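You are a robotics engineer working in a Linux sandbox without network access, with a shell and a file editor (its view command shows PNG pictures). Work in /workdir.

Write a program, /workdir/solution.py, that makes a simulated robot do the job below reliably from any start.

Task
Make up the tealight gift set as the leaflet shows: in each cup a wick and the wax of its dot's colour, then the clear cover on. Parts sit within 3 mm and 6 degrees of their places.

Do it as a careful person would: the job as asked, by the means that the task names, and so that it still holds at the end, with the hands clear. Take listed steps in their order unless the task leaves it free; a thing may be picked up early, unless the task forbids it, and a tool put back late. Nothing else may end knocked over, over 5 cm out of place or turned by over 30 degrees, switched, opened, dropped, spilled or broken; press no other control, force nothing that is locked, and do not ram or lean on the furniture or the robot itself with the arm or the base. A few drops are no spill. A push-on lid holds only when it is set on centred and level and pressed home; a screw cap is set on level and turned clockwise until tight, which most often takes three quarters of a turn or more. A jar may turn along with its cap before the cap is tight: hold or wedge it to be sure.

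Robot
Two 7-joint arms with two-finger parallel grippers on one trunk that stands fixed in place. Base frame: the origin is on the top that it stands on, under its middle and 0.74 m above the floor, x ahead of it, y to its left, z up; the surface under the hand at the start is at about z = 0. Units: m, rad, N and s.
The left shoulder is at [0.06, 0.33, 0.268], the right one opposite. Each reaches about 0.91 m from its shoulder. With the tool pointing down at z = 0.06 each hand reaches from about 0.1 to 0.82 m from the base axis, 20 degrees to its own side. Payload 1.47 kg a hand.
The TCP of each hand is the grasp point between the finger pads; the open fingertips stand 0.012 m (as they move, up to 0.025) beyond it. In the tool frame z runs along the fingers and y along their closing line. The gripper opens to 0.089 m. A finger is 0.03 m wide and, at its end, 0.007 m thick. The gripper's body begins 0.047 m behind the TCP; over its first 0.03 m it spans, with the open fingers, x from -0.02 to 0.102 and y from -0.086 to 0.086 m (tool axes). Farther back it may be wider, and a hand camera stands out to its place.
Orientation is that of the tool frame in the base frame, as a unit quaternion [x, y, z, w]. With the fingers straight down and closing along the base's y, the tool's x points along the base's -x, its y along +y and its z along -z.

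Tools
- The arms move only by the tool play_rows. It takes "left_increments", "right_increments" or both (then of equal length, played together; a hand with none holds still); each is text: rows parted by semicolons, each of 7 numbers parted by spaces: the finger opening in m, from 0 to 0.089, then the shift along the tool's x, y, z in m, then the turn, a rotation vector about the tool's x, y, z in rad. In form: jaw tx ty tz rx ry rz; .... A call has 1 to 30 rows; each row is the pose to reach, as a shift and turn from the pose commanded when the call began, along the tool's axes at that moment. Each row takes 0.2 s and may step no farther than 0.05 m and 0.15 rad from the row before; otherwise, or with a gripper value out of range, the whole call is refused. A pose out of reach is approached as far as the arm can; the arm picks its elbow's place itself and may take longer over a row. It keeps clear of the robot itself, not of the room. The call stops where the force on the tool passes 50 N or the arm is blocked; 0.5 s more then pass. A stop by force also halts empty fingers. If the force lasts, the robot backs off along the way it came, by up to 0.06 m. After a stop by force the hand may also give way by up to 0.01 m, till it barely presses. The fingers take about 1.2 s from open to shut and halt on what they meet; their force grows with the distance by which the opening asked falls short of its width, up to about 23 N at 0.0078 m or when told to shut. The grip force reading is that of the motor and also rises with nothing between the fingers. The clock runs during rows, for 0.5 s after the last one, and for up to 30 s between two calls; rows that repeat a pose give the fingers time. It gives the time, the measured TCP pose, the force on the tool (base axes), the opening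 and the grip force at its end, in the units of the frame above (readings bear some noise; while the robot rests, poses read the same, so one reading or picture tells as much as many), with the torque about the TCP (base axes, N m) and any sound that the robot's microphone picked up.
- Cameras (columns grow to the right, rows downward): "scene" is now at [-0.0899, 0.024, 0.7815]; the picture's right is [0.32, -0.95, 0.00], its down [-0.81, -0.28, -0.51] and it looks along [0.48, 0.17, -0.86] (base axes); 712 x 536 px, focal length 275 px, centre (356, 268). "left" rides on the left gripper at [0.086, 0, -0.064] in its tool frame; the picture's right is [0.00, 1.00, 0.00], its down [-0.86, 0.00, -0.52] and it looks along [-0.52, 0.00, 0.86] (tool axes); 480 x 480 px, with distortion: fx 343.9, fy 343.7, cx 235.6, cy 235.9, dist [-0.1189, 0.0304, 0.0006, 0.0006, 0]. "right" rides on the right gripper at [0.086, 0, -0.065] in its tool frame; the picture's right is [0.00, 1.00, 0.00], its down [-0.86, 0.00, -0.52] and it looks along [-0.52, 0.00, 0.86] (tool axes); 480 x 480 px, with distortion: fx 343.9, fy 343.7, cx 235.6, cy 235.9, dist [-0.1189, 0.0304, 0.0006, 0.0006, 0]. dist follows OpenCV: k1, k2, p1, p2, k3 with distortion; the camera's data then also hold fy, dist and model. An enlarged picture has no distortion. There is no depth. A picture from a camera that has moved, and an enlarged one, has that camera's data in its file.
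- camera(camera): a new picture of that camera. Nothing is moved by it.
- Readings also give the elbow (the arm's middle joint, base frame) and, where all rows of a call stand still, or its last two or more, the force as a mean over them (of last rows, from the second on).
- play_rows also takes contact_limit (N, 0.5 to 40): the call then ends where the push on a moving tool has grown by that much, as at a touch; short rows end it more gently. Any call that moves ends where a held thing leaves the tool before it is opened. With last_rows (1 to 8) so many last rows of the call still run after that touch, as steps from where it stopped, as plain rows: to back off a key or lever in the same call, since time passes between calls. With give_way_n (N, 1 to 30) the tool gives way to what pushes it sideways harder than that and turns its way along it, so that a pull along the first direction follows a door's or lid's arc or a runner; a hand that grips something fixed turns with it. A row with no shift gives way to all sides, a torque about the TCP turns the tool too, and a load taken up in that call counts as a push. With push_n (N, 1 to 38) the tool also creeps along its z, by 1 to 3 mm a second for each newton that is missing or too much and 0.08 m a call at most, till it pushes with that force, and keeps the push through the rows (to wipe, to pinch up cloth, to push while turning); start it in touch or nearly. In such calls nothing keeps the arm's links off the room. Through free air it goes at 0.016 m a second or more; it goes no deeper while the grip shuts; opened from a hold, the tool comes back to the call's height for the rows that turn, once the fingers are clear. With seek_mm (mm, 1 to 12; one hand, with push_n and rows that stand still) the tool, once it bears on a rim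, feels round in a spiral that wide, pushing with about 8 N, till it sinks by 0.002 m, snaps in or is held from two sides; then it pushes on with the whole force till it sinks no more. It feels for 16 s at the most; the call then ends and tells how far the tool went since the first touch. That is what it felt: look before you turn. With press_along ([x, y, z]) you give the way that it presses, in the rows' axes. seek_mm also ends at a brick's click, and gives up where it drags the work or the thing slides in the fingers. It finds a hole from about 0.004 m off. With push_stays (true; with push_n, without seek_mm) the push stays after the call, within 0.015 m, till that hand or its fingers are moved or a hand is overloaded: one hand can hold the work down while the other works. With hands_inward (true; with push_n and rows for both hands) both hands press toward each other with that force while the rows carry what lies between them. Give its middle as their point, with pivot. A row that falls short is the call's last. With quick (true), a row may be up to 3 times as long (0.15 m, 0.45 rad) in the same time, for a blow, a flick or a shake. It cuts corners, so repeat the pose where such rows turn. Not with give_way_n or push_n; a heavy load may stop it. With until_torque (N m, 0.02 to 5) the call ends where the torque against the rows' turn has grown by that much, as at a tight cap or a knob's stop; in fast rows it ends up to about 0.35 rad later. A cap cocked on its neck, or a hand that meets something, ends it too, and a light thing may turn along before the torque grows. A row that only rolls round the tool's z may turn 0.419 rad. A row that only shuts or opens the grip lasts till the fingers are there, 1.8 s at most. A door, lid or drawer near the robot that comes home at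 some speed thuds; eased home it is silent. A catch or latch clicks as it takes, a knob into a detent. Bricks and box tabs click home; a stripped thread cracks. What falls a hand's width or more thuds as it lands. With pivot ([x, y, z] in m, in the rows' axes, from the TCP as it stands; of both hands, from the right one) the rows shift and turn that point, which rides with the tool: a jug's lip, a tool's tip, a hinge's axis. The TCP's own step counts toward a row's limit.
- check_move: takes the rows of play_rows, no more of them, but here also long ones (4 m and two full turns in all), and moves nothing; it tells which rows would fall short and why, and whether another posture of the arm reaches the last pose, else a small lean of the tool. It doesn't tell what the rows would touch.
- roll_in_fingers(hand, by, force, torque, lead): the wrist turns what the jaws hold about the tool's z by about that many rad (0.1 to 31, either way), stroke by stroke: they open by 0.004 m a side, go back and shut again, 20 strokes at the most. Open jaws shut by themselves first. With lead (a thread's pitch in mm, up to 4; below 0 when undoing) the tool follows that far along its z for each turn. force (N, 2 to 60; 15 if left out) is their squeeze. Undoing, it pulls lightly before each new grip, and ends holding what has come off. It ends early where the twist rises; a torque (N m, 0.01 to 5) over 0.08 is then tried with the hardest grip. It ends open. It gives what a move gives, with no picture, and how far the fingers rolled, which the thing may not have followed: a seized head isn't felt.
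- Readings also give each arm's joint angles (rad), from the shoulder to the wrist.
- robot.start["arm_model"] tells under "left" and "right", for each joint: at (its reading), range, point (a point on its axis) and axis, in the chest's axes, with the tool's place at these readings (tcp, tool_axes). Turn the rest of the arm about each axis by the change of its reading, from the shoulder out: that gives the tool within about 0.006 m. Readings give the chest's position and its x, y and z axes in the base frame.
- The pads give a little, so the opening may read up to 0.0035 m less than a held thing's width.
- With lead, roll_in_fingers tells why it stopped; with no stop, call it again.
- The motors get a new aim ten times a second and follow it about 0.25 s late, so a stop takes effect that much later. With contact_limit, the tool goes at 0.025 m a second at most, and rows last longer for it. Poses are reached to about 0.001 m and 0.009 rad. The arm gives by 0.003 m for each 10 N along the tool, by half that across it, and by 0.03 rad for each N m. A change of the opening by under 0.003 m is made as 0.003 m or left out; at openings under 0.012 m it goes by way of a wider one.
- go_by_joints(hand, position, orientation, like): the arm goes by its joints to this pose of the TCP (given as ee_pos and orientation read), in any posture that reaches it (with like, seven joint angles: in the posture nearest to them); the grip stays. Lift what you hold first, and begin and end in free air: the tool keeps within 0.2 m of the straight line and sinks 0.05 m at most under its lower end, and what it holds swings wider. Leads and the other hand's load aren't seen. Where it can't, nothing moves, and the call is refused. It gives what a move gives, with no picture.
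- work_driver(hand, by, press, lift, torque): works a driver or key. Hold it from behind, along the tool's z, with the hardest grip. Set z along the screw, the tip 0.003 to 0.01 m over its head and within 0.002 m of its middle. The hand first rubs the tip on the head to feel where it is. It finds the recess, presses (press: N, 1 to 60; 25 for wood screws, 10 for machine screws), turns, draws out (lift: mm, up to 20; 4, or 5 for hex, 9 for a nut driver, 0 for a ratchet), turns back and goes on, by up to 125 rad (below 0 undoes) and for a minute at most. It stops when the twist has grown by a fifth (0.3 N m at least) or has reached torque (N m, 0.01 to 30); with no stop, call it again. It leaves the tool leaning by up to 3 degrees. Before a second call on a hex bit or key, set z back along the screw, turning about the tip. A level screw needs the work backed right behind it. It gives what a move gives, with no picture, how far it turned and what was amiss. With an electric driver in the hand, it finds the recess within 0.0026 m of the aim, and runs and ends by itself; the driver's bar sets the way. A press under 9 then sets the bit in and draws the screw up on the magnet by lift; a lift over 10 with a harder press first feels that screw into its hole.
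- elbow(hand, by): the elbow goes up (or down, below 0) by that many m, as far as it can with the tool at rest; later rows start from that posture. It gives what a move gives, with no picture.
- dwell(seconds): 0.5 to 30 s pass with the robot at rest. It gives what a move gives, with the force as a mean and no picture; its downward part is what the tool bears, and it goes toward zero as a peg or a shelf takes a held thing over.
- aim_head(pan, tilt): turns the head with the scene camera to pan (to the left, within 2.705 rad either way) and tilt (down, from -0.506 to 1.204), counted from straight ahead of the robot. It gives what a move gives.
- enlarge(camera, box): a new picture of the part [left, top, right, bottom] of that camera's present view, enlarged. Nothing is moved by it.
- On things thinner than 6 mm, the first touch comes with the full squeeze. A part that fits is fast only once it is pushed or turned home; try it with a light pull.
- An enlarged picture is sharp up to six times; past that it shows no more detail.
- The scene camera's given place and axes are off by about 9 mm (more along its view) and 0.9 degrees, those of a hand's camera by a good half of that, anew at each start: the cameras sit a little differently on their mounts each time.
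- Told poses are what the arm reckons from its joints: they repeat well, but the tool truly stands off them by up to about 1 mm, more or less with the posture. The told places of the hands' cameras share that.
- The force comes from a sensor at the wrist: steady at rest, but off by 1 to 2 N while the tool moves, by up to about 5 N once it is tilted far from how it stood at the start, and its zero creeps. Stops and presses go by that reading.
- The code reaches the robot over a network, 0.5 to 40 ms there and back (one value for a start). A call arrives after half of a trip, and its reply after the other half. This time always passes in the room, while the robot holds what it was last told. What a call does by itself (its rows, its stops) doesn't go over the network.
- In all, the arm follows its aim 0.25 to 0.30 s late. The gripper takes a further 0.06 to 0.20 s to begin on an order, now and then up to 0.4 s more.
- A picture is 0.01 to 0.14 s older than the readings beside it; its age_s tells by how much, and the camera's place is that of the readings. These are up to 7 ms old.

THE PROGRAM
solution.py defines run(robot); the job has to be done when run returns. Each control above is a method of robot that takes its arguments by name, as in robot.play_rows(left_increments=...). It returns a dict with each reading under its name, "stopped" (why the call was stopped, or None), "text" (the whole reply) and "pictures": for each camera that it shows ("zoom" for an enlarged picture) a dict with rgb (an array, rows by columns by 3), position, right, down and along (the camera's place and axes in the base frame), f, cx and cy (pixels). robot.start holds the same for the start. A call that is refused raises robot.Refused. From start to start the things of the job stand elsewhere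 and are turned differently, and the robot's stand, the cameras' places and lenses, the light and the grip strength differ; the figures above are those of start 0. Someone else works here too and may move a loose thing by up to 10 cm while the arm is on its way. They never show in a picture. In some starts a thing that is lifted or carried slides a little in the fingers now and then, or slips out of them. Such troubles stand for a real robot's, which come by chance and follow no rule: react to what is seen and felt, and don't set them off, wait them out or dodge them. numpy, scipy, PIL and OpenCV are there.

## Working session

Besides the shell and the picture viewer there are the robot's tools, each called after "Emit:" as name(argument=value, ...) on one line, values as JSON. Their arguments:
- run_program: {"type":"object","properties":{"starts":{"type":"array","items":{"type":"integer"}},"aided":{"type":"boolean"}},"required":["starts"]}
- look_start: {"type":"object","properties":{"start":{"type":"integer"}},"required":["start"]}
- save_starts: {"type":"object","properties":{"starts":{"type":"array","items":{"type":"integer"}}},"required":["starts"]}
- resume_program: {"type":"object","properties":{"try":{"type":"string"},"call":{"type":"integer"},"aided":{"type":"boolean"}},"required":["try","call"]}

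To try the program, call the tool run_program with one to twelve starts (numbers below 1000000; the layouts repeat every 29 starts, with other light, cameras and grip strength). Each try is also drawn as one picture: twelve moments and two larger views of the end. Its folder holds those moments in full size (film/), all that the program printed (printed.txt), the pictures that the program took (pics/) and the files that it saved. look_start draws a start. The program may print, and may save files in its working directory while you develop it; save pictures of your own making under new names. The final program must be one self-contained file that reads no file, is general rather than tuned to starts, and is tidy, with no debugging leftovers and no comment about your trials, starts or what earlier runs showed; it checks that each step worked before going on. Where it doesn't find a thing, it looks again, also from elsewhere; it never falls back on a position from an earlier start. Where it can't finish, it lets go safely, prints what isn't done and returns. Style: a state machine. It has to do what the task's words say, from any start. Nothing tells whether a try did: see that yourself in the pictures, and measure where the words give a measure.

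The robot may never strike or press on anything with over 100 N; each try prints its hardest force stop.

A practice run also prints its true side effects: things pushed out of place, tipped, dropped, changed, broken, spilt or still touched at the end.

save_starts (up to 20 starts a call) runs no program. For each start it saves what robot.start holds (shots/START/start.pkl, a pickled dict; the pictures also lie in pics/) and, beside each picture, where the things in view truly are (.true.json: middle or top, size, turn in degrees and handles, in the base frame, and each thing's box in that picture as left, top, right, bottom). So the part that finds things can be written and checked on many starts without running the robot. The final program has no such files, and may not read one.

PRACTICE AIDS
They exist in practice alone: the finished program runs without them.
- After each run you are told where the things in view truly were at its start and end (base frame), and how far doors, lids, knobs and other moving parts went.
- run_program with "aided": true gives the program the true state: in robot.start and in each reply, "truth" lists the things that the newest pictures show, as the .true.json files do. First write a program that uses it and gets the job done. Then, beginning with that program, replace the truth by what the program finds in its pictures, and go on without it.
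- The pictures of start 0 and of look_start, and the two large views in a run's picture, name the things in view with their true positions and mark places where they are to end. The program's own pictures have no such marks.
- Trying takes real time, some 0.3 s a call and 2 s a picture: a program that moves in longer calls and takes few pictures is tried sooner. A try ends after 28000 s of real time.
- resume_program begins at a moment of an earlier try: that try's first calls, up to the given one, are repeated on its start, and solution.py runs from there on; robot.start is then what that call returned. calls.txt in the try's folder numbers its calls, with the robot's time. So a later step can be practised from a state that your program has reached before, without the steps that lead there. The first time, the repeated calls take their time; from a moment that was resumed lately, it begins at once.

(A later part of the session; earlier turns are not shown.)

Emit:
run_program(starts=[1,10,11,13,15,21,22,24,25,27,28,9], aided=true)

```text
start 1: the program ran to its end; ended at 132 s after 119 calls; force stops 0; side effects: none; picture: runs/008_start1/film.png
truly, at the start (base frame, m): tealight holder middle [0.248, 0.122, 0.012], turned -6.0 degrees; deep metal cup middle [0.252, 0.238, 0.019], turned 148.0 degrees; pressed wax blank middle [0.261, -0.175, 0.021], turned 175.0 degrees; deep metal cup middle [0.244, 0.363, 0.019], turned 167.0 degrees; pressed wax blank middle [0.316, -0.208, 0.021], turned 95.0 degrees; deep metal cup middle [0.344, 0.371, 0.019], turned 139.0 degrees; waxed wick middle [0.467, 0.295, 0.004], turned -65.0 degrees; pressed wax blank middle [0.299, -0.057, 0.019], turned -130.0 degrees; deep metal cup middle [0.416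, 0.342, 0.019], turned 99.0 degrees; pressed wax blank middle [0.387, -0.03, 0.012], turned -37.0 degrees; clear cover middle [0.401, -0.185, 0.032], turned -90.0 degrees; gift set leaflet middle [0.606, 0.092, 0.133], turned -89.0 degrees; wax board middle [0.325, -0.185, 0.005], turned -90.0 degrees; cup board middle [0.325, 0.345, 0.005], turned -90.0 degrees; folded teal t-shirt middle [0.379, -0.479, 0.029], turned -89.0 degrees; folded teal t-shirt middle [0.396, -0.474, 0.009], turned -91.0 degrees
truly, at the end (base frame, m): tealight holder middle [0.248, 0.122, 0.012], turned -6.0 degrees; deep metal cup middle [0.252, 0.238, 0.019], turned 148.0 degrees; waxed wick middle [0.251, 0.478, 0.019], turned -149.0 degrees; pressed wax blank middle [0.261, -0.175, 0.021], turned 175.0 degrees; waxed wick middle [0.294, 0.475, 0.017], turned -117.0 degrees; pressed wax blank middle [0.316, -0.208, 0.021], turned 95.0 degrees; deep metal cup middle [0.344, 0.371, 0.019], turned 139.0 degrees; pressed wax blank middle [0.299, -0.057, 0.019], turned -130.0 degrees; deep metal cup middle [0.416, 0.342, 0.019], turned 99.0 degrees; pressed wax blank middle [0.387, -0.03, 0.012], turned -37.0 degrees; clear cover middle [0.401, -0.185, 0.032], turned -90.0 degrees; cup board middle [0.325, 0.345, 0.005], turned -90.0 degrees; teal t-shirt middle [0.323, 0.634, 0.05], its own corners (two of the hem, then the upper outer ends) [[0.422, 0.591, 0.006], [0.39, 0.61, 0.005], [0.42, 0.674, 0.035], [0.42, 0.659, 0.008]], the middle of its top edge [0.264, 0.656, 0.082], 12% lying open; washing basket middle [0.32, 0.64, 0.043], turned -90.0 degrees
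ELBOW None [0.759, -0.536, -0.412, 2.288, -0.213, 1.356, -2.698] [-0.0039, -0.42, 0.5451]
done 39 122.65202045440674

start 10: the program ran to its end; ended at 155 s after 125 calls; force stops 0; side effects: none; picture: runs/008_start10/film.png
truly, at the start (base frame, m): tealight holder middle [0.193, 0.194, 0.012], turned 167.0 degrees; deep metal cup middle [0.167, 0.378, 0.016], turned -125.0 degrees; waxed wick middle [0.359, 0.571, 0.028], turned 179.0 degrees; pressed wax blank middle [0.269, 0.014, 0.021], turned 90.0 degrees; deep metal cup middle [0.252, 0.461, 0.019], turned -137.0 degrees; waxed wick middle [0.375, 0.613, 0.019], turned 77.0 degrees; pressed wax blank middle [0.271, -0.048, 0.021], turned -30.0 degrees; deep metal cup middle [0.19, 0.516, 0.019], turned 178.0 degrees; waxed wick middle [0.22, 0.6, 0.028], turned 164.0 degrees; pressed wax blank middle [0.265, 0.086, 0.021], turned -12.0 degrees; deep metal cup middle [0.344, 0.481, 0.019], turned -166.0 degrees; waxed wick middle [0.255, 0.625, 0.017], turned -68.0 degrees; pressed wax blank middle [0.19, 0.041, 0.021], turned -168.0 degrees; clear cover middle [0.35, -0.026, 0.032], turned -90.0 degrees; teal t-shirt middle [0.273, 0.784, 0.05], its own corners (two of the hem, then the upper outer ends) [[0.373, 0.741, 0.006], [0.34, 0.759, 0.005], [0.37, 0.824, 0.035], [0.37, 0.809, 0.008]], the middle of its top edge [0.215, 0.806, 0.082], 12% lying open; washing basket middle [0.27, 0.79, 0.043], turned -90.0 degrees
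truly, at the end (base frame, m): tealight holder middle [0.193, 0.194, 0.012], turned 167.0 degrees; deep metal cup middle [0.167, 0.378, 0.016], turned -125.0 degrees; pressed wax blank middle [0.269, 0.014, 0.021], turned 90.0 degrees; pressed wax blank middle [0.271, -0.048, 0.021], turned -30.0 degrees; deep metal cup middle [0.19, 0.516, 0.019], turned 178.0 degrees; waxed wick middle [0.22, 0.6, 0.028], turned 164.0 degrees; pressed wax blank middle [0.265, 0.086, 0.021], turned -12.0 degrees; deep metal cup middle [0.344, 0.481, 0.019], turned -166.0 degrees; waxed wick middle [0.255, 0.625, 0.017], turned -68.0 degrees; pressed wax blank middle [0.19, 0.041, 0.021], turned -168.0 degrees; clear cover middle [0.35, -0.026, 0.032], turned -90.0 degrees; cup board middle [0.275, 0.495, 0.005], turned -90.0 degrees; teal t-shirt middle [0.273, 0.784, 0.05], its own corners (two of the hem, then the upper outer ends) [[0.373, 0.741, 0.006], [0.34, 0.759, 0.005], [0.37, 0.824, 0.035], [0.37, 0.809, 0.008]], the middle of its top edge [0.215, 0.806, 0.082], 12% lying open; washing basket middle [0.27, 0.79, 0.043], turned -90.0 degrees; gift set leaflet middle [0.529, 0.275, 0.133], turned -92.0 degrees
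ELBOW None [1.815, -0.18, -1.71, 1.738, -0.18, 1.379, -3.004] [0.125, -0.3749, 0.5549]
refused [0.1819 0.1597 0.1224] it found no way there; nothing moved
refused [0.1919 0.1932 0.1103] it found no way there; nothing moved
done 39 146.93652963638306

start 11: the program ran to its end; ended at 153 s after 134 calls; force stops 0; side effects: none; picture: runs/008_start11/film.png
truly, at the start (base frame, m): tealight holder middle [0.244, 0.238, 0.012], turned -84.0 degrees; deep metal cup middle [0.195, 0.419, 0.019], turned 86.0 degrees; waxed wick middle [0.422, 0.462, 0.004], turned -95.0 degrees; pressed wax blank middle [0.262, 0.093, 0.019], turned 89.0 degrees; deep metal cup middle [0.254, 0.56, 0.019], turned -134.0 degrees; waxed wick middle [0.39, 0.554, 0.028], turned -67.0 degrees; pressed wax blank middle [0.2, -0.075, 0.021], turned 90.0 degrees; deep metal cup middle [0.37, 0.374, 0.015], turned -151.0 degrees; pressed wax blank middle [0.27, -0.075, 0.021], turned 90.0 degrees; deep metal cup middle [0.347, 0.536, 0.019], turned -42.0 degrees; waxed wick middle [0.394, 0.588, 0.028], turned -36.0 degrees; pressed wax blank middle [0.175, -0.01, 0.021], turned 84.0 degrees; clear cover middle [0.34, 0.047, 0.032], turned 89.0 degrees; folded teal t-shirt middle [0.329, -0.329, 0.029], turned -89.0 degrees; folded teal t-shirt middle [0.346, -0.324, 0.009], turned -91.0 degrees; gift set leaflet middle [0.537, 0.282, 0.133], turned -96.0 degrees
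truly, at the end (base frame, m): tealight holder middle [0.244, 0.238, 0.012], turned -84.0 degrees; deep metal cup middle [0.195, 0.419, 0.019], turned 86.0 degrees; pressed wax blank middle [0.262, 0.093, 0.019], turned 89.0 degrees; deep metal cup middle [0.254, 0.56, 0.019], turned -134.0 degrees; pressed wax blank middle [0.2, -0.075, 0.021], turned 90.0 degrees; deep metal cup middle [0.37, 0.374, 0.015], turned -151.0 degrees; waxed wick middle [0.32, 0.595, 0.028], turned 46.0 degrees; pressed wax blank middle [0.27, -0.075, 0.021], turned 90.0 degrees; deep metal cup middle [0.347, 0.536, 0.019], turned -42.0 degrees; pressed wax blank middle [0.175, -0.01, 0.021], turned 84.0 degrees; clear cover middle [0.34, 0.047, 0.032], turned 89.0 degrees; cup board middle [0.285, 0.501, 0.005], turned -95.0 degrees; teal t-shirt middle [0.273, 0.784, 0.05], its own corners (two of the hem, then the upper outer ends) [[0.373, 0.741, 0.006], [0.34, 0.759, 0.005], [0.37, 0.824, 0.035], [0.37, 0.809, 0.008]], the middle of its top edge [0.215, 0.806, 0.082], 12% lying open; washing basket middle [0.27, 0.79, 0.043], turned -90.0 degrees; gift set leaflet middle [0.537, 0.282, 0.133], turned -96.0 degrees
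ELBOW None [-1.11, 0.19, 1.175, 1.979, -0.202, 1.098, -2.991] [0.1371, -0.3761, 0.5521]
refused [0.2421 0.238  0.1103] it found no way there; nothing moved
done 42 150.32551455497742

start 13: the program ran to its end; ended at 182 s after 143 calls; force stops 0; side effects: none; picture: runs/008_start13/film.png
truly, at the start (base frame, m): tealight holder middle [0.212, 0.187, 0.012], turned 18.0 degrees; deep metal cup middle [0.376, 0.345, 0.019], turned -166.0 degrees; pressed wax blank middle [0.171, 0.048, 0.018], turned -137.0 degrees; deep metal cup middle [0.253, 0.329, 0.016], turned 172.0 degrees; pressed wax blank middle [0.275, -0.107, 0.021], turned -12.0 degrees; deep metal cup middle [0.17, 0.346, 0.019], turned 169.0 degrees; waxed wick middle [0.394, 0.536, 0.019], turned 97.0 degrees; pressed wax blank middle [0.248, 0.048, 0.019], turned -24.0 degrees; deep metal cup middle [0.307, 0.476, 0.019], turned -106.0 degrees; waxed wick middle [0.391, 0.419, 0.019], turned -65.0 degrees; pressed wax blank middle [0.235, -0.035, 0.021], turned 15.0 degrees; clear cover middle [0.35, -0.077, 0.032], turned -88.0 degrees; gift set leaflet middle [0.532, 0.15, 0.133], turned -94.0 degrees; folded teal t-shirt middle [0.329, -0.379, 0.029], turned -89.0 degrees; folded teal t-shirt middle [0.346, -0.374, 0.009], turned -91.0 degrees; cup board middle [0.264, 0.448, 0.005], turned -87.0 degrees
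truly, at the end (base frame, m): tealight holder middle [0.212, 0.187, 0.012], turned 18.0 degrees; deep metal cup middle [0.376, 0.345, 0.019], turned -166.0 degrees; waxed wick middle [0.256, 0.576, 0.018], turned -163.0 degrees; pressed wax blank middle [0.171, 0.048, 0.018], turned -137.0 degrees; deep metal cup middle [0.253, 0.329, 0.016], turned 172.0 degrees; pressed wax blank middle [0.275, -0.107, 0.021], turned -12.0 degrees; deep metal cup middle [0.17, 0.346, 0.019], turned 169.0 degrees; pressed wax blank middle [0.248, 0.048, 0.019], turned -24.0 degrees; deep metal cup middle [0.307, 0.476, 0.019], turned -106.0 degrees; pressed wax blank middle [0.235, -0.035, 0.021], turned 15.0 degrees; clear cover middle [0.35, -0.077, 0.032], turned -88.0 degrees; cup board middle [0.264, 0.448, 0.005], turned -87.0 degrees; teal t-shirt middle [0.273, 0.734, 0.05], its own corners (two of the hem, then the upper outer ends) [[0.373, 0.691, 0.006], [0.34, 0.709, 0.005], [0.37, 0.774, 0.035], [0.37, 0.759, 0.008]], the middle of its top edge [0.215, 0.756, 0.082], 12% lying open; washing basket middle [0.27, 0.74, 0.043], turned -90.0 degrees
ELBOW None [0.744, -0.45, -0.597, 2.124, -0.251, 1.403, -2.904] [0.015, -0.4108, 0.5508]
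done 45 162.19236826896667

start 15: the program ran to its end; ended at 166 s after 127 calls; force stops 0; side effects: none; picture: runs/008_start15/film.png
truly, at the start (base frame, m): tealight holder middle [0.338, 0.289, 0.012], turned 164.0 degrees; deep metal cup middle [0.387, 0.4, 0.01], turned 19.0 degrees; waxed wick middle [0.376, 0.662, 0.028], turned 103.0 degrees; pressed wax blank middle [0.34, -0.029, 0.021], turned 19.0 degrees; deep metal cup middle [0.223, 0.569, 0.019], turned 159.0 degrees; waxed wick middle [0.338, 0.65, 0.028], turned -8.0 degrees; pressed wax blank middle [0.278, -0.015, 0.021], turned 63.0 degrees; deep metal cup middle [0.423, 0.501, 0.019], turned 5.0 degrees; pressed wax blank middle [0.238, 0.09, 0.021], turned -36.0 degrees; deep metal cup middle [0.363, 0.563, 0.019], turned 91.0 degrees; waxed wick middle [0.421, 0.637, 0.028], turned 38.0 degrees; pressed wax blank middle [0.345, 0.158, 0.016], turned 8.0 degrees; clear cover middle [0.412, 0.02, 0.032], turned -90.0 degrees; gift set leaflet middle [0.608, 0.354, 0.133], turned -88.0 degrees; cup board middle [0.323, 0.56, 0.005], turned -89.0 degrees; wax board middle [0.336, 0.021, 0.005], turned -90.0 degrees
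truly, at the end (base frame, m): tealight holder middle [0.338, 0.289, 0.012], turned 164.0 degrees; deep metal cup middle [0.387, 0.4, 0.01], turned 19.0 degrees; pressed wax blank middle [0.34, -0.029, 0.021], turned 19.0 degrees; pressed wax blank middle [0.278, -0.015, 0.021], turned 63.0 degrees; deep metal cup middle [0.423, 0.501, 0.019], turned 5.0 degrees; waxed wick middle [0.222, 0.662, 0.028], turned -179.0 degrees; pressed wax blank middle [0.238, 0.09, 0.021], turned -36.0 degrees; deep metal cup middle [0.363, 0.563, 0.019], turned 91.0 degrees; pressed wax blank middle [0.345, 0.158, 0.016], turned 8.0 degrees; clear cover middle [0.412, 0.02, 0.032], turned -90.0 degrees; cup board middle [0.323, 0.56, 0.005], turned -89.0 degrees; washing basket middle [0.32, 0.84, 0.043], turned -90.0 degrees
ELBOW None [0.661, -0.127, 0.063, 1.894, 0.009, 1.374, -2.421] [0.0701, -0.318, 0.5651]
done 41 144.82287573814392

start 21: the program ran to its end; ended at 163 s after 130 calls; force stops 0; side effects: none; picture: runs/008_start21/film.png
truly, at the start (base frame, m): tealight holder middle [0.252, 0.283, 0.012], turned 2.0 degrees; deep metal cup middle [0.362, 0.503, 0.019], turned 147.0 degrees; pressed wax blank middle [0.204, 0.083, 0.021], turned -31.0 degrees; waxed wick middle [0.254, 0.603, 0.028], turned -65.0 degrees; pressed wax blank middle [0.27, -0.054, 0.021], turned 123.0 degrees; waxed wick middle [0.335, 0.609, 0.028], turned -107.0 degrees; pressed wax blank middle [0.21, -0.008, 0.021], turned 81.0 degrees; deep metal cup middle [0.288, 0.497, 0.019], turned 174.0 degrees; waxed wick middle [0.301, 0.611, 0.028], turned 63.0 degrees; pressed wax blank middle [0.327, 0.119, 0.012], turned -34.0 degrees; clear cover middle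 [0.351, -0.035, 0.032], turned -90.0 degrees; cup board middle [0.272, 0.503, 0.005], turned -89.0 degrees; folded teal t-shirt middle [0.329, -0.329, 0.029], turned -89.0 degrees; folded teal t-shirt middle [0.346, -0.324, 0.009], turned -91.0 degrees; gift set leaflet middle [0.545, 0.165, 0.133], turned -95.0 degrees
truly, at the end (base frame, m): tealight holder middle [0.252, 0.283, 0.012], turned 2.0 degrees; deep metal cup middle [0.362, 0.503, 0.019], turned 147.0 degrees; pressed wax blank middle [0.204, 0.083, 0.021], turned -31.0 degrees; waxed wick middle [0.254, 0.603, 0.028], turned -65.0 degrees; pressed wax blank middle [0.27, -0.054, 0.021], turned 123.0 degrees; deep metal cup middle [0.227, 0.399, 0.019], turned -106.0 degrees; waxed wick middle [0.335, 0.609, 0.028], turned -107.0 degrees; pressed wax blank middle [0.21, -0.008, 0.021], turned 81.0 degrees; waxed wick middle [0.301, 0.611, 0.028], turned 63.0 degrees; pressed wax blank middle [0.327, 0.119, 0.012], turned -34.0 degrees; clear cover middle [0.351, -0.035, 0.032], turned -90.0 degrees; cup board middle [0.272, 0.503, 0.005], turned -89.0 degrees; teal t-shirt middle [0.273, 0.784, 0.05], its own corners (two of the hem, then the upper outer ends) [[0.373, 0.741, 0.006], [0.34, 0.759, 0.005], [0.37, 0.824, 0.035], [0.37, 0.809, 0.008]], the middle of its top edge [0.215, 0.806, 0.082], 12% lying open; washing basket middle [0.27, 0.79, 0.043], turned -90.0 degrees
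ELBOW None [-1.36, 0.251, 1.503, 1.765, -0.255, 1.367, -2.946] [0.127, -0.3929, 0.5511]
refused [0.2501 0.283  0.1103] it found no way there; nothing moved
done 41 154.30144596099854

start 22: the program ran to its end; ended at 166 s after 139 calls; force stops 0; side effects: none; picture: runs/008_start22/film.png
truly, at the start (base frame, m): tealight holder middle [0.208, 0.141, 0.012], turned 179.0 degrees; deep metal cup middle [0.243, 0.28, 0.017], turned 166.0 degrees; pressed wax blank middle [0.347, 0.02, 0.012], turned 66.0 degrees; deep metal cup middle [0.167, 0.403, 0.019], turned -13.0 degrees; pressed wax blank middle [0.172, -0.003, 0.017], turned 49.0 degrees; deep metal cup middle [0.335, 0.272, 0.015], turned -101.0 degrees; pressed wax blank middle [0.268, -0.098, 0.021], turned -30.0 degrees; deep metal cup middle [0.374, 0.386, 0.019], turned 37.0 degrees; waxed wick middle [0.394, 0.31, 0.019], turned -128.0 degrees; pressed wax blank middle [0.278, 0.004, 0.012], turned -173.0 degrees; clear cover middle [0.351, -0.135, 0.032], turned -90.0 degrees; gift set leaflet middle [0.546, 0.134, 0.133], turned -93.0 degrees; folded teal t-shirt middle [0.329, -0.429, 0.029], turned -89.0 degrees; folded teal t-shirt middle [0.346, -0.424, 0.009], turned -91.0 degrees; cup board middle [0.275, 0.395, 0.005], turned -90.0 degrees; wax board middle [0.275, -0.135, 0.005], turned -90.0 degrees
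truly, at the end (base frame, m): tealight holder middle [0.208, 0.141, 0.012], turned 179.0 degrees; deep metal cup middle [0.243, 0.28, 0.017], turned 166.0 degrees; waxed wick middle [0.176, 0.503, 0.028], turned 77.0 degrees; pressed wax blank middle [0.347, 0.02, 0.012], turned 66.0 degrees; pressed wax blank middle [0.172, -0.003, 0.017], turned 49.0 degrees; deep metal cup middle [0.335, 0.272, 0.015], turned -101.0 degrees; pressed wax blank middle [0.268, -0.098, 0.021], turned -30.0 degrees; deep metal cup middle [0.374, 0.386, 0.019], turned 37.0 degrees; pressed wax blank middle [0.278, 0.004, 0.012], turned -173.0 degrees; clear cover middle [0.351, -0.135, 0.032], turned -90.0 degrees; cup board middle [0.275, 0.395, 0.005], turned -90.0 degrees; teal t-shirt middle [0.273, 0.684, 0.05], its own corners (two of the hem, then the upper outer ends) [[0.373, 0.641, 0.006], [0.34, 0.659, 0.005], [0.37, 0.724, 0.035], [0.37, 0.709, 0.008]], the middle of its top edge [0.215, 0.706, 0.082], 12% lying open; washing basket middle [0.27, 0.69, 0.043], turned -90.0 degrees
ELBOW None [0.696, -0.429, -0.595, 2.265, -0.251, 1.25, -2.918] [0.0161, -0.4059, 0.5522]
done 44 148.9080512523651

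start 24: the program ran to its end; ended at 154 s after 131 calls; force stops 0; side effects: none; picture: runs/008_start24/film.png
truly, at the start (base frame, m): tealight holder middle [0.323, 0.299, 0.012], turned -177.0 degrees; deep metal cup middle [0.318, 0.507, 0.019], turned 157.0 degrees; waxed wick middle [0.375, 0.62, 0.004], turned -5.0 degrees; pressed wax blank middle [0.215, 0.115, 0.012], turned 28.0 degrees; deep metal cup middle [0.218, 0.498, 0.019], turned 98.0 degrees; waxed wick middle [0.21, 0.627, 0.018], turned -104.0 degrees; pressed wax blank middle [0.257, -0.087, 0.021], turned -136.0 degrees; deep metal cup middle [0.289, 0.411, 0.019], turned 140.0 degrees; waxed wick middle [0.333, 0.604, 0.019], turned 12.0 degrees; pressed wax blank middle [0.261, 0.007, 0.021], turned 180.0 degrees; deep metal cup middle [0.391, 0.493, 0.019], turned -36.0 degrees; waxed wick middle [0.405, 0.56, 0.028], turned 53.0 degrees; pressed wax blank middle [0.317, 0.072, 0.021], turned 21.0 degrees; clear cover middle [0.401, -0.035, 0.032], turned -90.0 degrees; wax board middle [0.325, -0.035, 0.005], turned -90.0 degrees; teal t-shirt middle [0.323, 0.784, 0.05], its own corners (two of the hem, then the upper outer ends) [[0.422, 0.741, 0.006], [0.39, 0.76, 0.005], [0.42, 0.824, 0.035], [0.42, 0.809, 0.008]], the middle of its top edge [0.264, 0.806, 0.082], 12% lying open
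truly, at the end (base frame, m): tealight holder middle [0.323, 0.299, 0.012], turned -177.0 degrees; deep metal cup middle [0.318, 0.507, 0.019], turned 157.0 degrees; pressed wax blank middle [0.215, 0.115, 0.012], turned 28.0 degrees; waxed wick middle [0.21, 0.627, 0.018], turned -104.0 degrees; pressed wax blank middle [0.257, -0.087, 0.021], turned -136.0 degrees; deep metal cup middle [0.289, 0.411, 0.019], turned 140.0 degrees; pressed wax blank middle [0.261, 0.007, 0.021], turned 180.0 degrees; deep metal cup middle [0.391, 0.493, 0.019], turned -36.0 degrees; pressed wax blank middle [0.317, 0.072, 0.021], turned 21.0 degrees; clear cover middle [0.401, -0.035, 0.032], turned -90.0 degrees; cup board middle [0.307, 0.486, 0.005], turned -95.0 degrees; teal t-shirt middle [0.323, 0.784, 0.05], its own corners (two of the hem, then the upper outer ends) [[0.422, 0.741, 0.006], [0.39, 0.76, 0.005], [0.42, 0.824, 0.035], [0.42, 0.809, 0.008]], the middle of its top edge [0.264, 0.806, 0.082], 12% lying open; washing basket middle [0.32, 0.79, 0.043], turned -90.0 degrees
ELBOW None [0.74, 0.03, 0.089, 1.78, -0.002, 1.332, -2.313] [0.102, -0.2858, 0.559]
done 42 135.18309593200684

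start 25: the program ran to its end; ended at 169 s after 143 calls; force stops 0; side effects: none; picture: runs/008_start25/film.png
truly, at the start (base frame, m): tealight holder middle [0.233, 0.089, 0.012], turned -99.0 degrees; deep metal cup middle [0.375, 0.212, 0.01], turned -13.0 degrees; pressed wax blank middle [0.25, -0.084, 0.021], turned 170.0 degrees; deep metal cup middle [0.227, 0.273, 0.019], turned 171.0 degrees; pressed wax blank middle [0.269, -0.139, 0.021], turned 9.0 degrees; deep metal cup middle [0.22, 0.339, 0.019], turned 145.0 degrees; pressed wax blank middle [0.16, -0.072, 0.019], turned 93.0 degrees; deep metal cup middle [0.346, 0.293, 0.019], turned 47.0 degrees; pressed wax blank middle [0.27, -0.225, 0.021], turned -125.0 degrees; clear cover middle [0.351, -0.185, 0.032], turned -90.0 degrees; gift set leaflet middle [0.556, 0.106, 0.133], turned -86.0 degrees; folded teal t-shirt middle [0.329, -0.479, 0.029], turned -89.0 degrees; folded teal t-shirt middle [0.346, -0.474, 0.009], turned -91.0 degrees; wax board middle [0.275, -0.185, 0.005], turned -90.0 degrees
truly, at the end (base frame, m): tealight holder middle [0.233, 0.089, 0.012], turned -99.0 degrees; deep metal cup middle [0.375, 0.212, 0.01], turned -13.0 degrees; pressed wax blank middle [0.25, -0.084, 0.021], turned 170.0 degrees; deep metal cup middle [0.227, 0.273, 0.019], turned 171.0 degrees; pressed wax blank middle [0.269, -0.139, 0.021], turned 9.0 degrees; deep metal cup middle [0.22, 0.339, 0.019], turned 145.0 degrees; pressed wax blank middle [0.16, -0.072, 0.019], turned 92.0 degrees; deep metal cup middle [0.346, 0.293, 0.019], turned 47.0 degrees; waxed wick middle [0.171, 0.465, 0.019], turned -99.0 degrees; pressed wax blank middle [0.27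, -0.225, 0.021], turned -125.0 degrees; clear cover middle [0.351, -0.185, 0.032], turned -90.0 degrees; cup board middle [0.275, 0.345, 0.005], turned -90.0 degrees; teal t-shirt middle [0.273, 0.634, 0.05], its own corners (two of the hem, then the upper outer ends) [[0.373, 0.591, 0.006], [0.34, 0.609, 0.005], [0.37, 0.674, 0.035], [0.37, 0.659, 0.008]], the middle of its top edge [0.215, 0.656, 0.082], 12% lying open; washing basket middle [0.27, 0.64, 0.043], turned -90.0 degrees
ELBOW None [-0.559, -0.473, 0.435, 2.224, 0.197, 1.356, 2.934] [-0.0059, -0.263, 0.5509]
done 45 163.33503127098083

start 27: the program ran to its end; ended at 154 s after 135 calls; force stops 0; side effects: none; picture: runs/008_start27/film.png
truly, at the start (base frame, m): tealight holder middle [0.276, 0.268, 0.012], turned -17.0 degrees; deep metal cup middle [0.268, 0.509, 0.019], turned -125.0 degrees; waxed wick middle [0.374, 0.593, 0.028], turned -152.0 degrees; pressed wax blank middle [0.318, 0.072, 0.021], turned 42.0 degrees; deep metal cup middle [0.419, 0.542, 0.019], turned -174.0 degrees; waxed wick middle [0.439, 0.452, 0.019], turned 165.0 degrees; pressed wax blank middle [0.301, -0.003, 0.021], turned 91.0 degrees; deep metal cup middle [0.337, 0.414, 0.019], turned -126.0 degrees; waxed wick middle [0.341, 0.584, 0.028], turned 91.0 degrees; pressed wax blank middle [0.32, -0.075, 0.021], turned 90.0 degrees; deep metal cup middle [0.223, 0.425, 0.019], turned -63.0 degrees; waxed wick middle [0.411, 0.615, 0.028], turned 123.0 degrees; pressed wax blank middle [0.25, 0.005, 0.021], turned 90.0 degrees; clear cover middle [0.401, -0.035, 0.032], turned -90.0 degrees; teal t-shirt middle [0.323, 0.784, 0.05], its own corners (two of the hem, then the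 upper outer ends) [[0.423, 0.741, 0.006], [0.39, 0.759, 0.005], [0.42, 0.824, 0.035], [0.42, 0.809, 0.008]], the middle of its top edge [0.265, 0.806, 0.082], 12% lying open; washing basket middle [0.32, 0.79, 0.043], turned -90.0 degrees
truly, at the end (base frame, m): tealight holder middle [0.276, 0.268, 0.012], turned -17.0 degrees; waxed wick middle [0.374, 0.593, 0.028], turned -152.0 degrees; pressed wax blank middle [0.318, 0.072, 0.021], turned 42.0 degrees; deep metal cup middle [0.419, 0.542, 0.019], turned -174.0 degrees; pressed wax blank middle [0.301, -0.003, 0.021], turned 91.0 degrees; deep metal cup middle [0.337, 0.414, 0.019], turned -126.0 degrees; pressed wax blank middle [0.32, -0.075, 0.021], turned 90.0 degrees; deep metal cup middle [0.223, 0.425, 0.019], turned -63.0 degrees; waxed wick middle [0.411, 0.615, 0.028], turned 123.0 degrees; pressed wax blank middle [0.25, 0.005, 0.021], turned 90.0 degrees; clear cover middle [0.401, -0.035, 0.032], turned -90.0 degrees; cup board middle [0.318, 0.509, 0.005], turned -89.0 degrees; teal t-shirt middle [0.323, 0.784, 0.05], its own corners (two of the hem, then the upper outer ends) [[0.423, 0.741, 0.006], [0.39, 0.759, 0.005], [0.42, 0.824, 0.035], [0.42, 0.809, 0.008]], the middle of its top edge [0.265, 0.806, 0.082], 12% lying open; washing basket middle [0.32, 0.79, 0.043], turned -90.0 degrees; gift set leaflet middle [0.584, 0.194, 0.133], turned -93.0 degrees
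ELBOW None [0.625, -0.168, 0.072, 2.002, 0.012, 1.307, -2.449] [0.0598, -0.325, 0.566]
done 43 146.29383277893066

start 28: the program ran to its end; ended at 136 s after 119 calls; force stops 0; side effects: none; picture: runs/008_start28/film.png
truly, at the start (base frame, m): tealight holder middle [0.247, 0.05, 0.012], turned 175.0 degrees; deep metal cup middle [0.254, 0.231, 0.017], turned -82.0 degrees; waxed wick middle [0.261, 0.424, 0.028], turned 90.0 degrees; pressed wax blank middle [0.31, -0.056, 0.021], turned 62.0 degrees; deep metal cup middle [0.223, 0.333, 0.019], turned -4.0 degrees; pressed wax blank middle [0.236, -0.172, 0.021], turned 173.0 degrees; deep metal cup middle [0.376, 0.407, 0.019], turned -83.0 degrees; waxed wick middle [0.207, 0.431, 0.019], turned 86.0 degrees; pressed wax blank middle [0.307, -0.174, 0.021], turned -168.0 degrees; deep metal cup middle [0.431, 0.236, 0.019], turned 74.0 degrees; waxed wick middle [0.271, 0.454, 0.028], turned 60.0 degrees; pressed wax blank middle [0.224, -0.078, 0.021], turned 113.0 degrees; clear cover middle [0.397, -0.175, 0.032], turned -93.0 degrees; gift set leaflet middle [0.594, 0.058, 0.133], turned -89.0 degrees; folded teal t-shirt middle [0.379, -0.479, 0.029], turned -89.0 degrees; folded teal t-shirt middle [0.396, -0.474, 0.009], turned -91.0 degrees
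truly, at the end (base frame, m): tealight holder middle [0.247, 0.05, 0.012], turned 175.0 degrees; deep metal cup middle [0.254, 0.231, 0.017], turned -82.0 degrees; waxed wick middle [0.261, 0.424, 0.028], turned 90.0 degrees; pressed wax blank middle [0.31, -0.056, 0.021], turned 62.0 degrees; deep metal cup middle [0.223, 0.333, 0.019], turned -4.0 degrees; waxed wick middle [0.24, 0.476, 0.018], turned 55.0 degrees; pressed wax blank middle [0.236, -0.172, 0.021], turned 173.0 degrees; deep metal cup middle [0.376, 0.407, 0.019], turned -83.0 degrees; waxed wick middle [0.207, 0.431, 0.019], turned 86.0 degrees; pressed wax blank middle [0.307, -0.174, 0.021], turned -168.0 degrees; deep metal cup middle [0.431, 0.236, 0.019], turned 74.0 degrees; waxed wick middle [0.271, 0.454, 0.028], turned 60.0 degrees; pressed wax blank middle [0.224, -0.078, 0.021], turned 113.0 degrees; clear cover middle [0.397, -0.175, 0.032], turned -93.0 degrees; cup board middle [0.325, 0.345, 0.005], turned -90.0 degrees; teal t-shirt middle [0.323, 0.634, 0.05], its own corners (two of the hem, then the upper outer ends) [[0.422, 0.591, 0.006], [0.39, 0.61, 0.005], [0.42, 0.674, 0.035], [0.42, 0.659, 0.008]], the middle of its top edge [0.264, 0.656, 0.082], 12% lying open
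ELBOW None [0.735, -0.356, -0.63, 2.173, -0.216, 1.267, -2.944] [0.035, -0.3949, 0.557]
done 39 135.23248600959778

start 9: the program ran to its end; ended at 173 s after 147 calls; force stops 0; side effects: none; picture: runs/008_start9/film.png
truly, at the start (base frame, m): tealight holder middle [0.297, 0.11, 0.012], turned -93.0 degrees; deep metal cup middle [0.385, 0.208, 0.01], turned -96.0 degrees; pressed wax blank middle [0.322, -0.035, 0.017], turned -50.0 degrees; deep metal cup middle [0.263, 0.262, 0.019], turned 68.0 degrees; pressed wax blank middle [0.26, -0.203, 0.021], turned 87.0 degrees; deep metal cup middle [0.434, 0.364, 0.019], turned -179.0 degrees; pressed wax blank middle [0.431, -0.042, 0.018], turned -87.0 degrees; deep metal cup middle [0.391, 0.299, 0.019], turned 155.0 degrees; pressed wax blank middle [0.244, -0.076, 0.021], turned 105.0 degrees; clear cover middle [0.406, -0.21, 0.032], turned 2.0 degrees; gift set leaflet middle [0.594, 0.114, 0.133], turned -97.0 degrees; wax board middle [0.337, -0.167, 0.005], turned -93.0 degrees; cup board middle [0.325, 0.345, 0.005], turned -90.0 degrees; folded teal t-shirt middle [0.379, -0.479, 0.029], turned -89.0 degrees; folded teal t-shirt middle [0.396, -0.474, 0.009], turned -91.0 degrees
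truly, at the end (base frame, m): tealight holder middle [0.297, 0.11, 0.012], turned -93.0 degrees; deep metal cup middle [0.385, 0.208, 0.01], turned -96.0 degrees; waxed wick middle [0.277, 0.463, 0.019], turned -42.0 degrees; pressed wax blank middle [0.322, -0.035, 0.017], turned -50.0 degrees; deep metal cup middle [0.263, 0.262, 0.019], turned 68.0 degrees; waxed wick middle [0.322, 0.433, 0.028], turned -175.0 degrees; pressed wax blank middle [0.26, -0.203, 0.021], turned 87.0 degrees; deep metal cup middle [0.434, 0.364, 0.019], turned -179.0 degrees; pressed wax blank middle [0.431, -0.042, 0.018], turned -87.0 degrees; deep metal cup middle [0.391, 0.299, 0.019], turned 155.0 degrees; pressed wax blank middle [0.244, -0.076, 0.021], turned 105.0 degrees; clear cover middle [0.406, -0.21, 0.032], turned 2.0 degrees; cup board middle [0.325, 0.345, 0.005], turned -90.0 degrees; teal t-shirt middle [0.323, 0.634, 0.05], its own corners (two of the hem, then the upper outer ends) [[0.422, 0.591, 0.006], [0.39, 0.61, 0.005], [0.42, 0.674, 0.035], [0.42, 0.659, 0.008]], the middle of its top edge [0.264, 0.656, 0.082], 12% lying open; washing basket middle [0.32, 0.64, 0.043], turned -90.0 degrees; gift set leaflet middle [0.594, 0.114, 0.133], turned -97.0 degrees
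ELBOW None [0.695, -0.459, -0.344, 2.274, -0.157, 1.306, -2.716] [0.0057, -0.3981, 0.5531]
done 46 153.3945996761322
```

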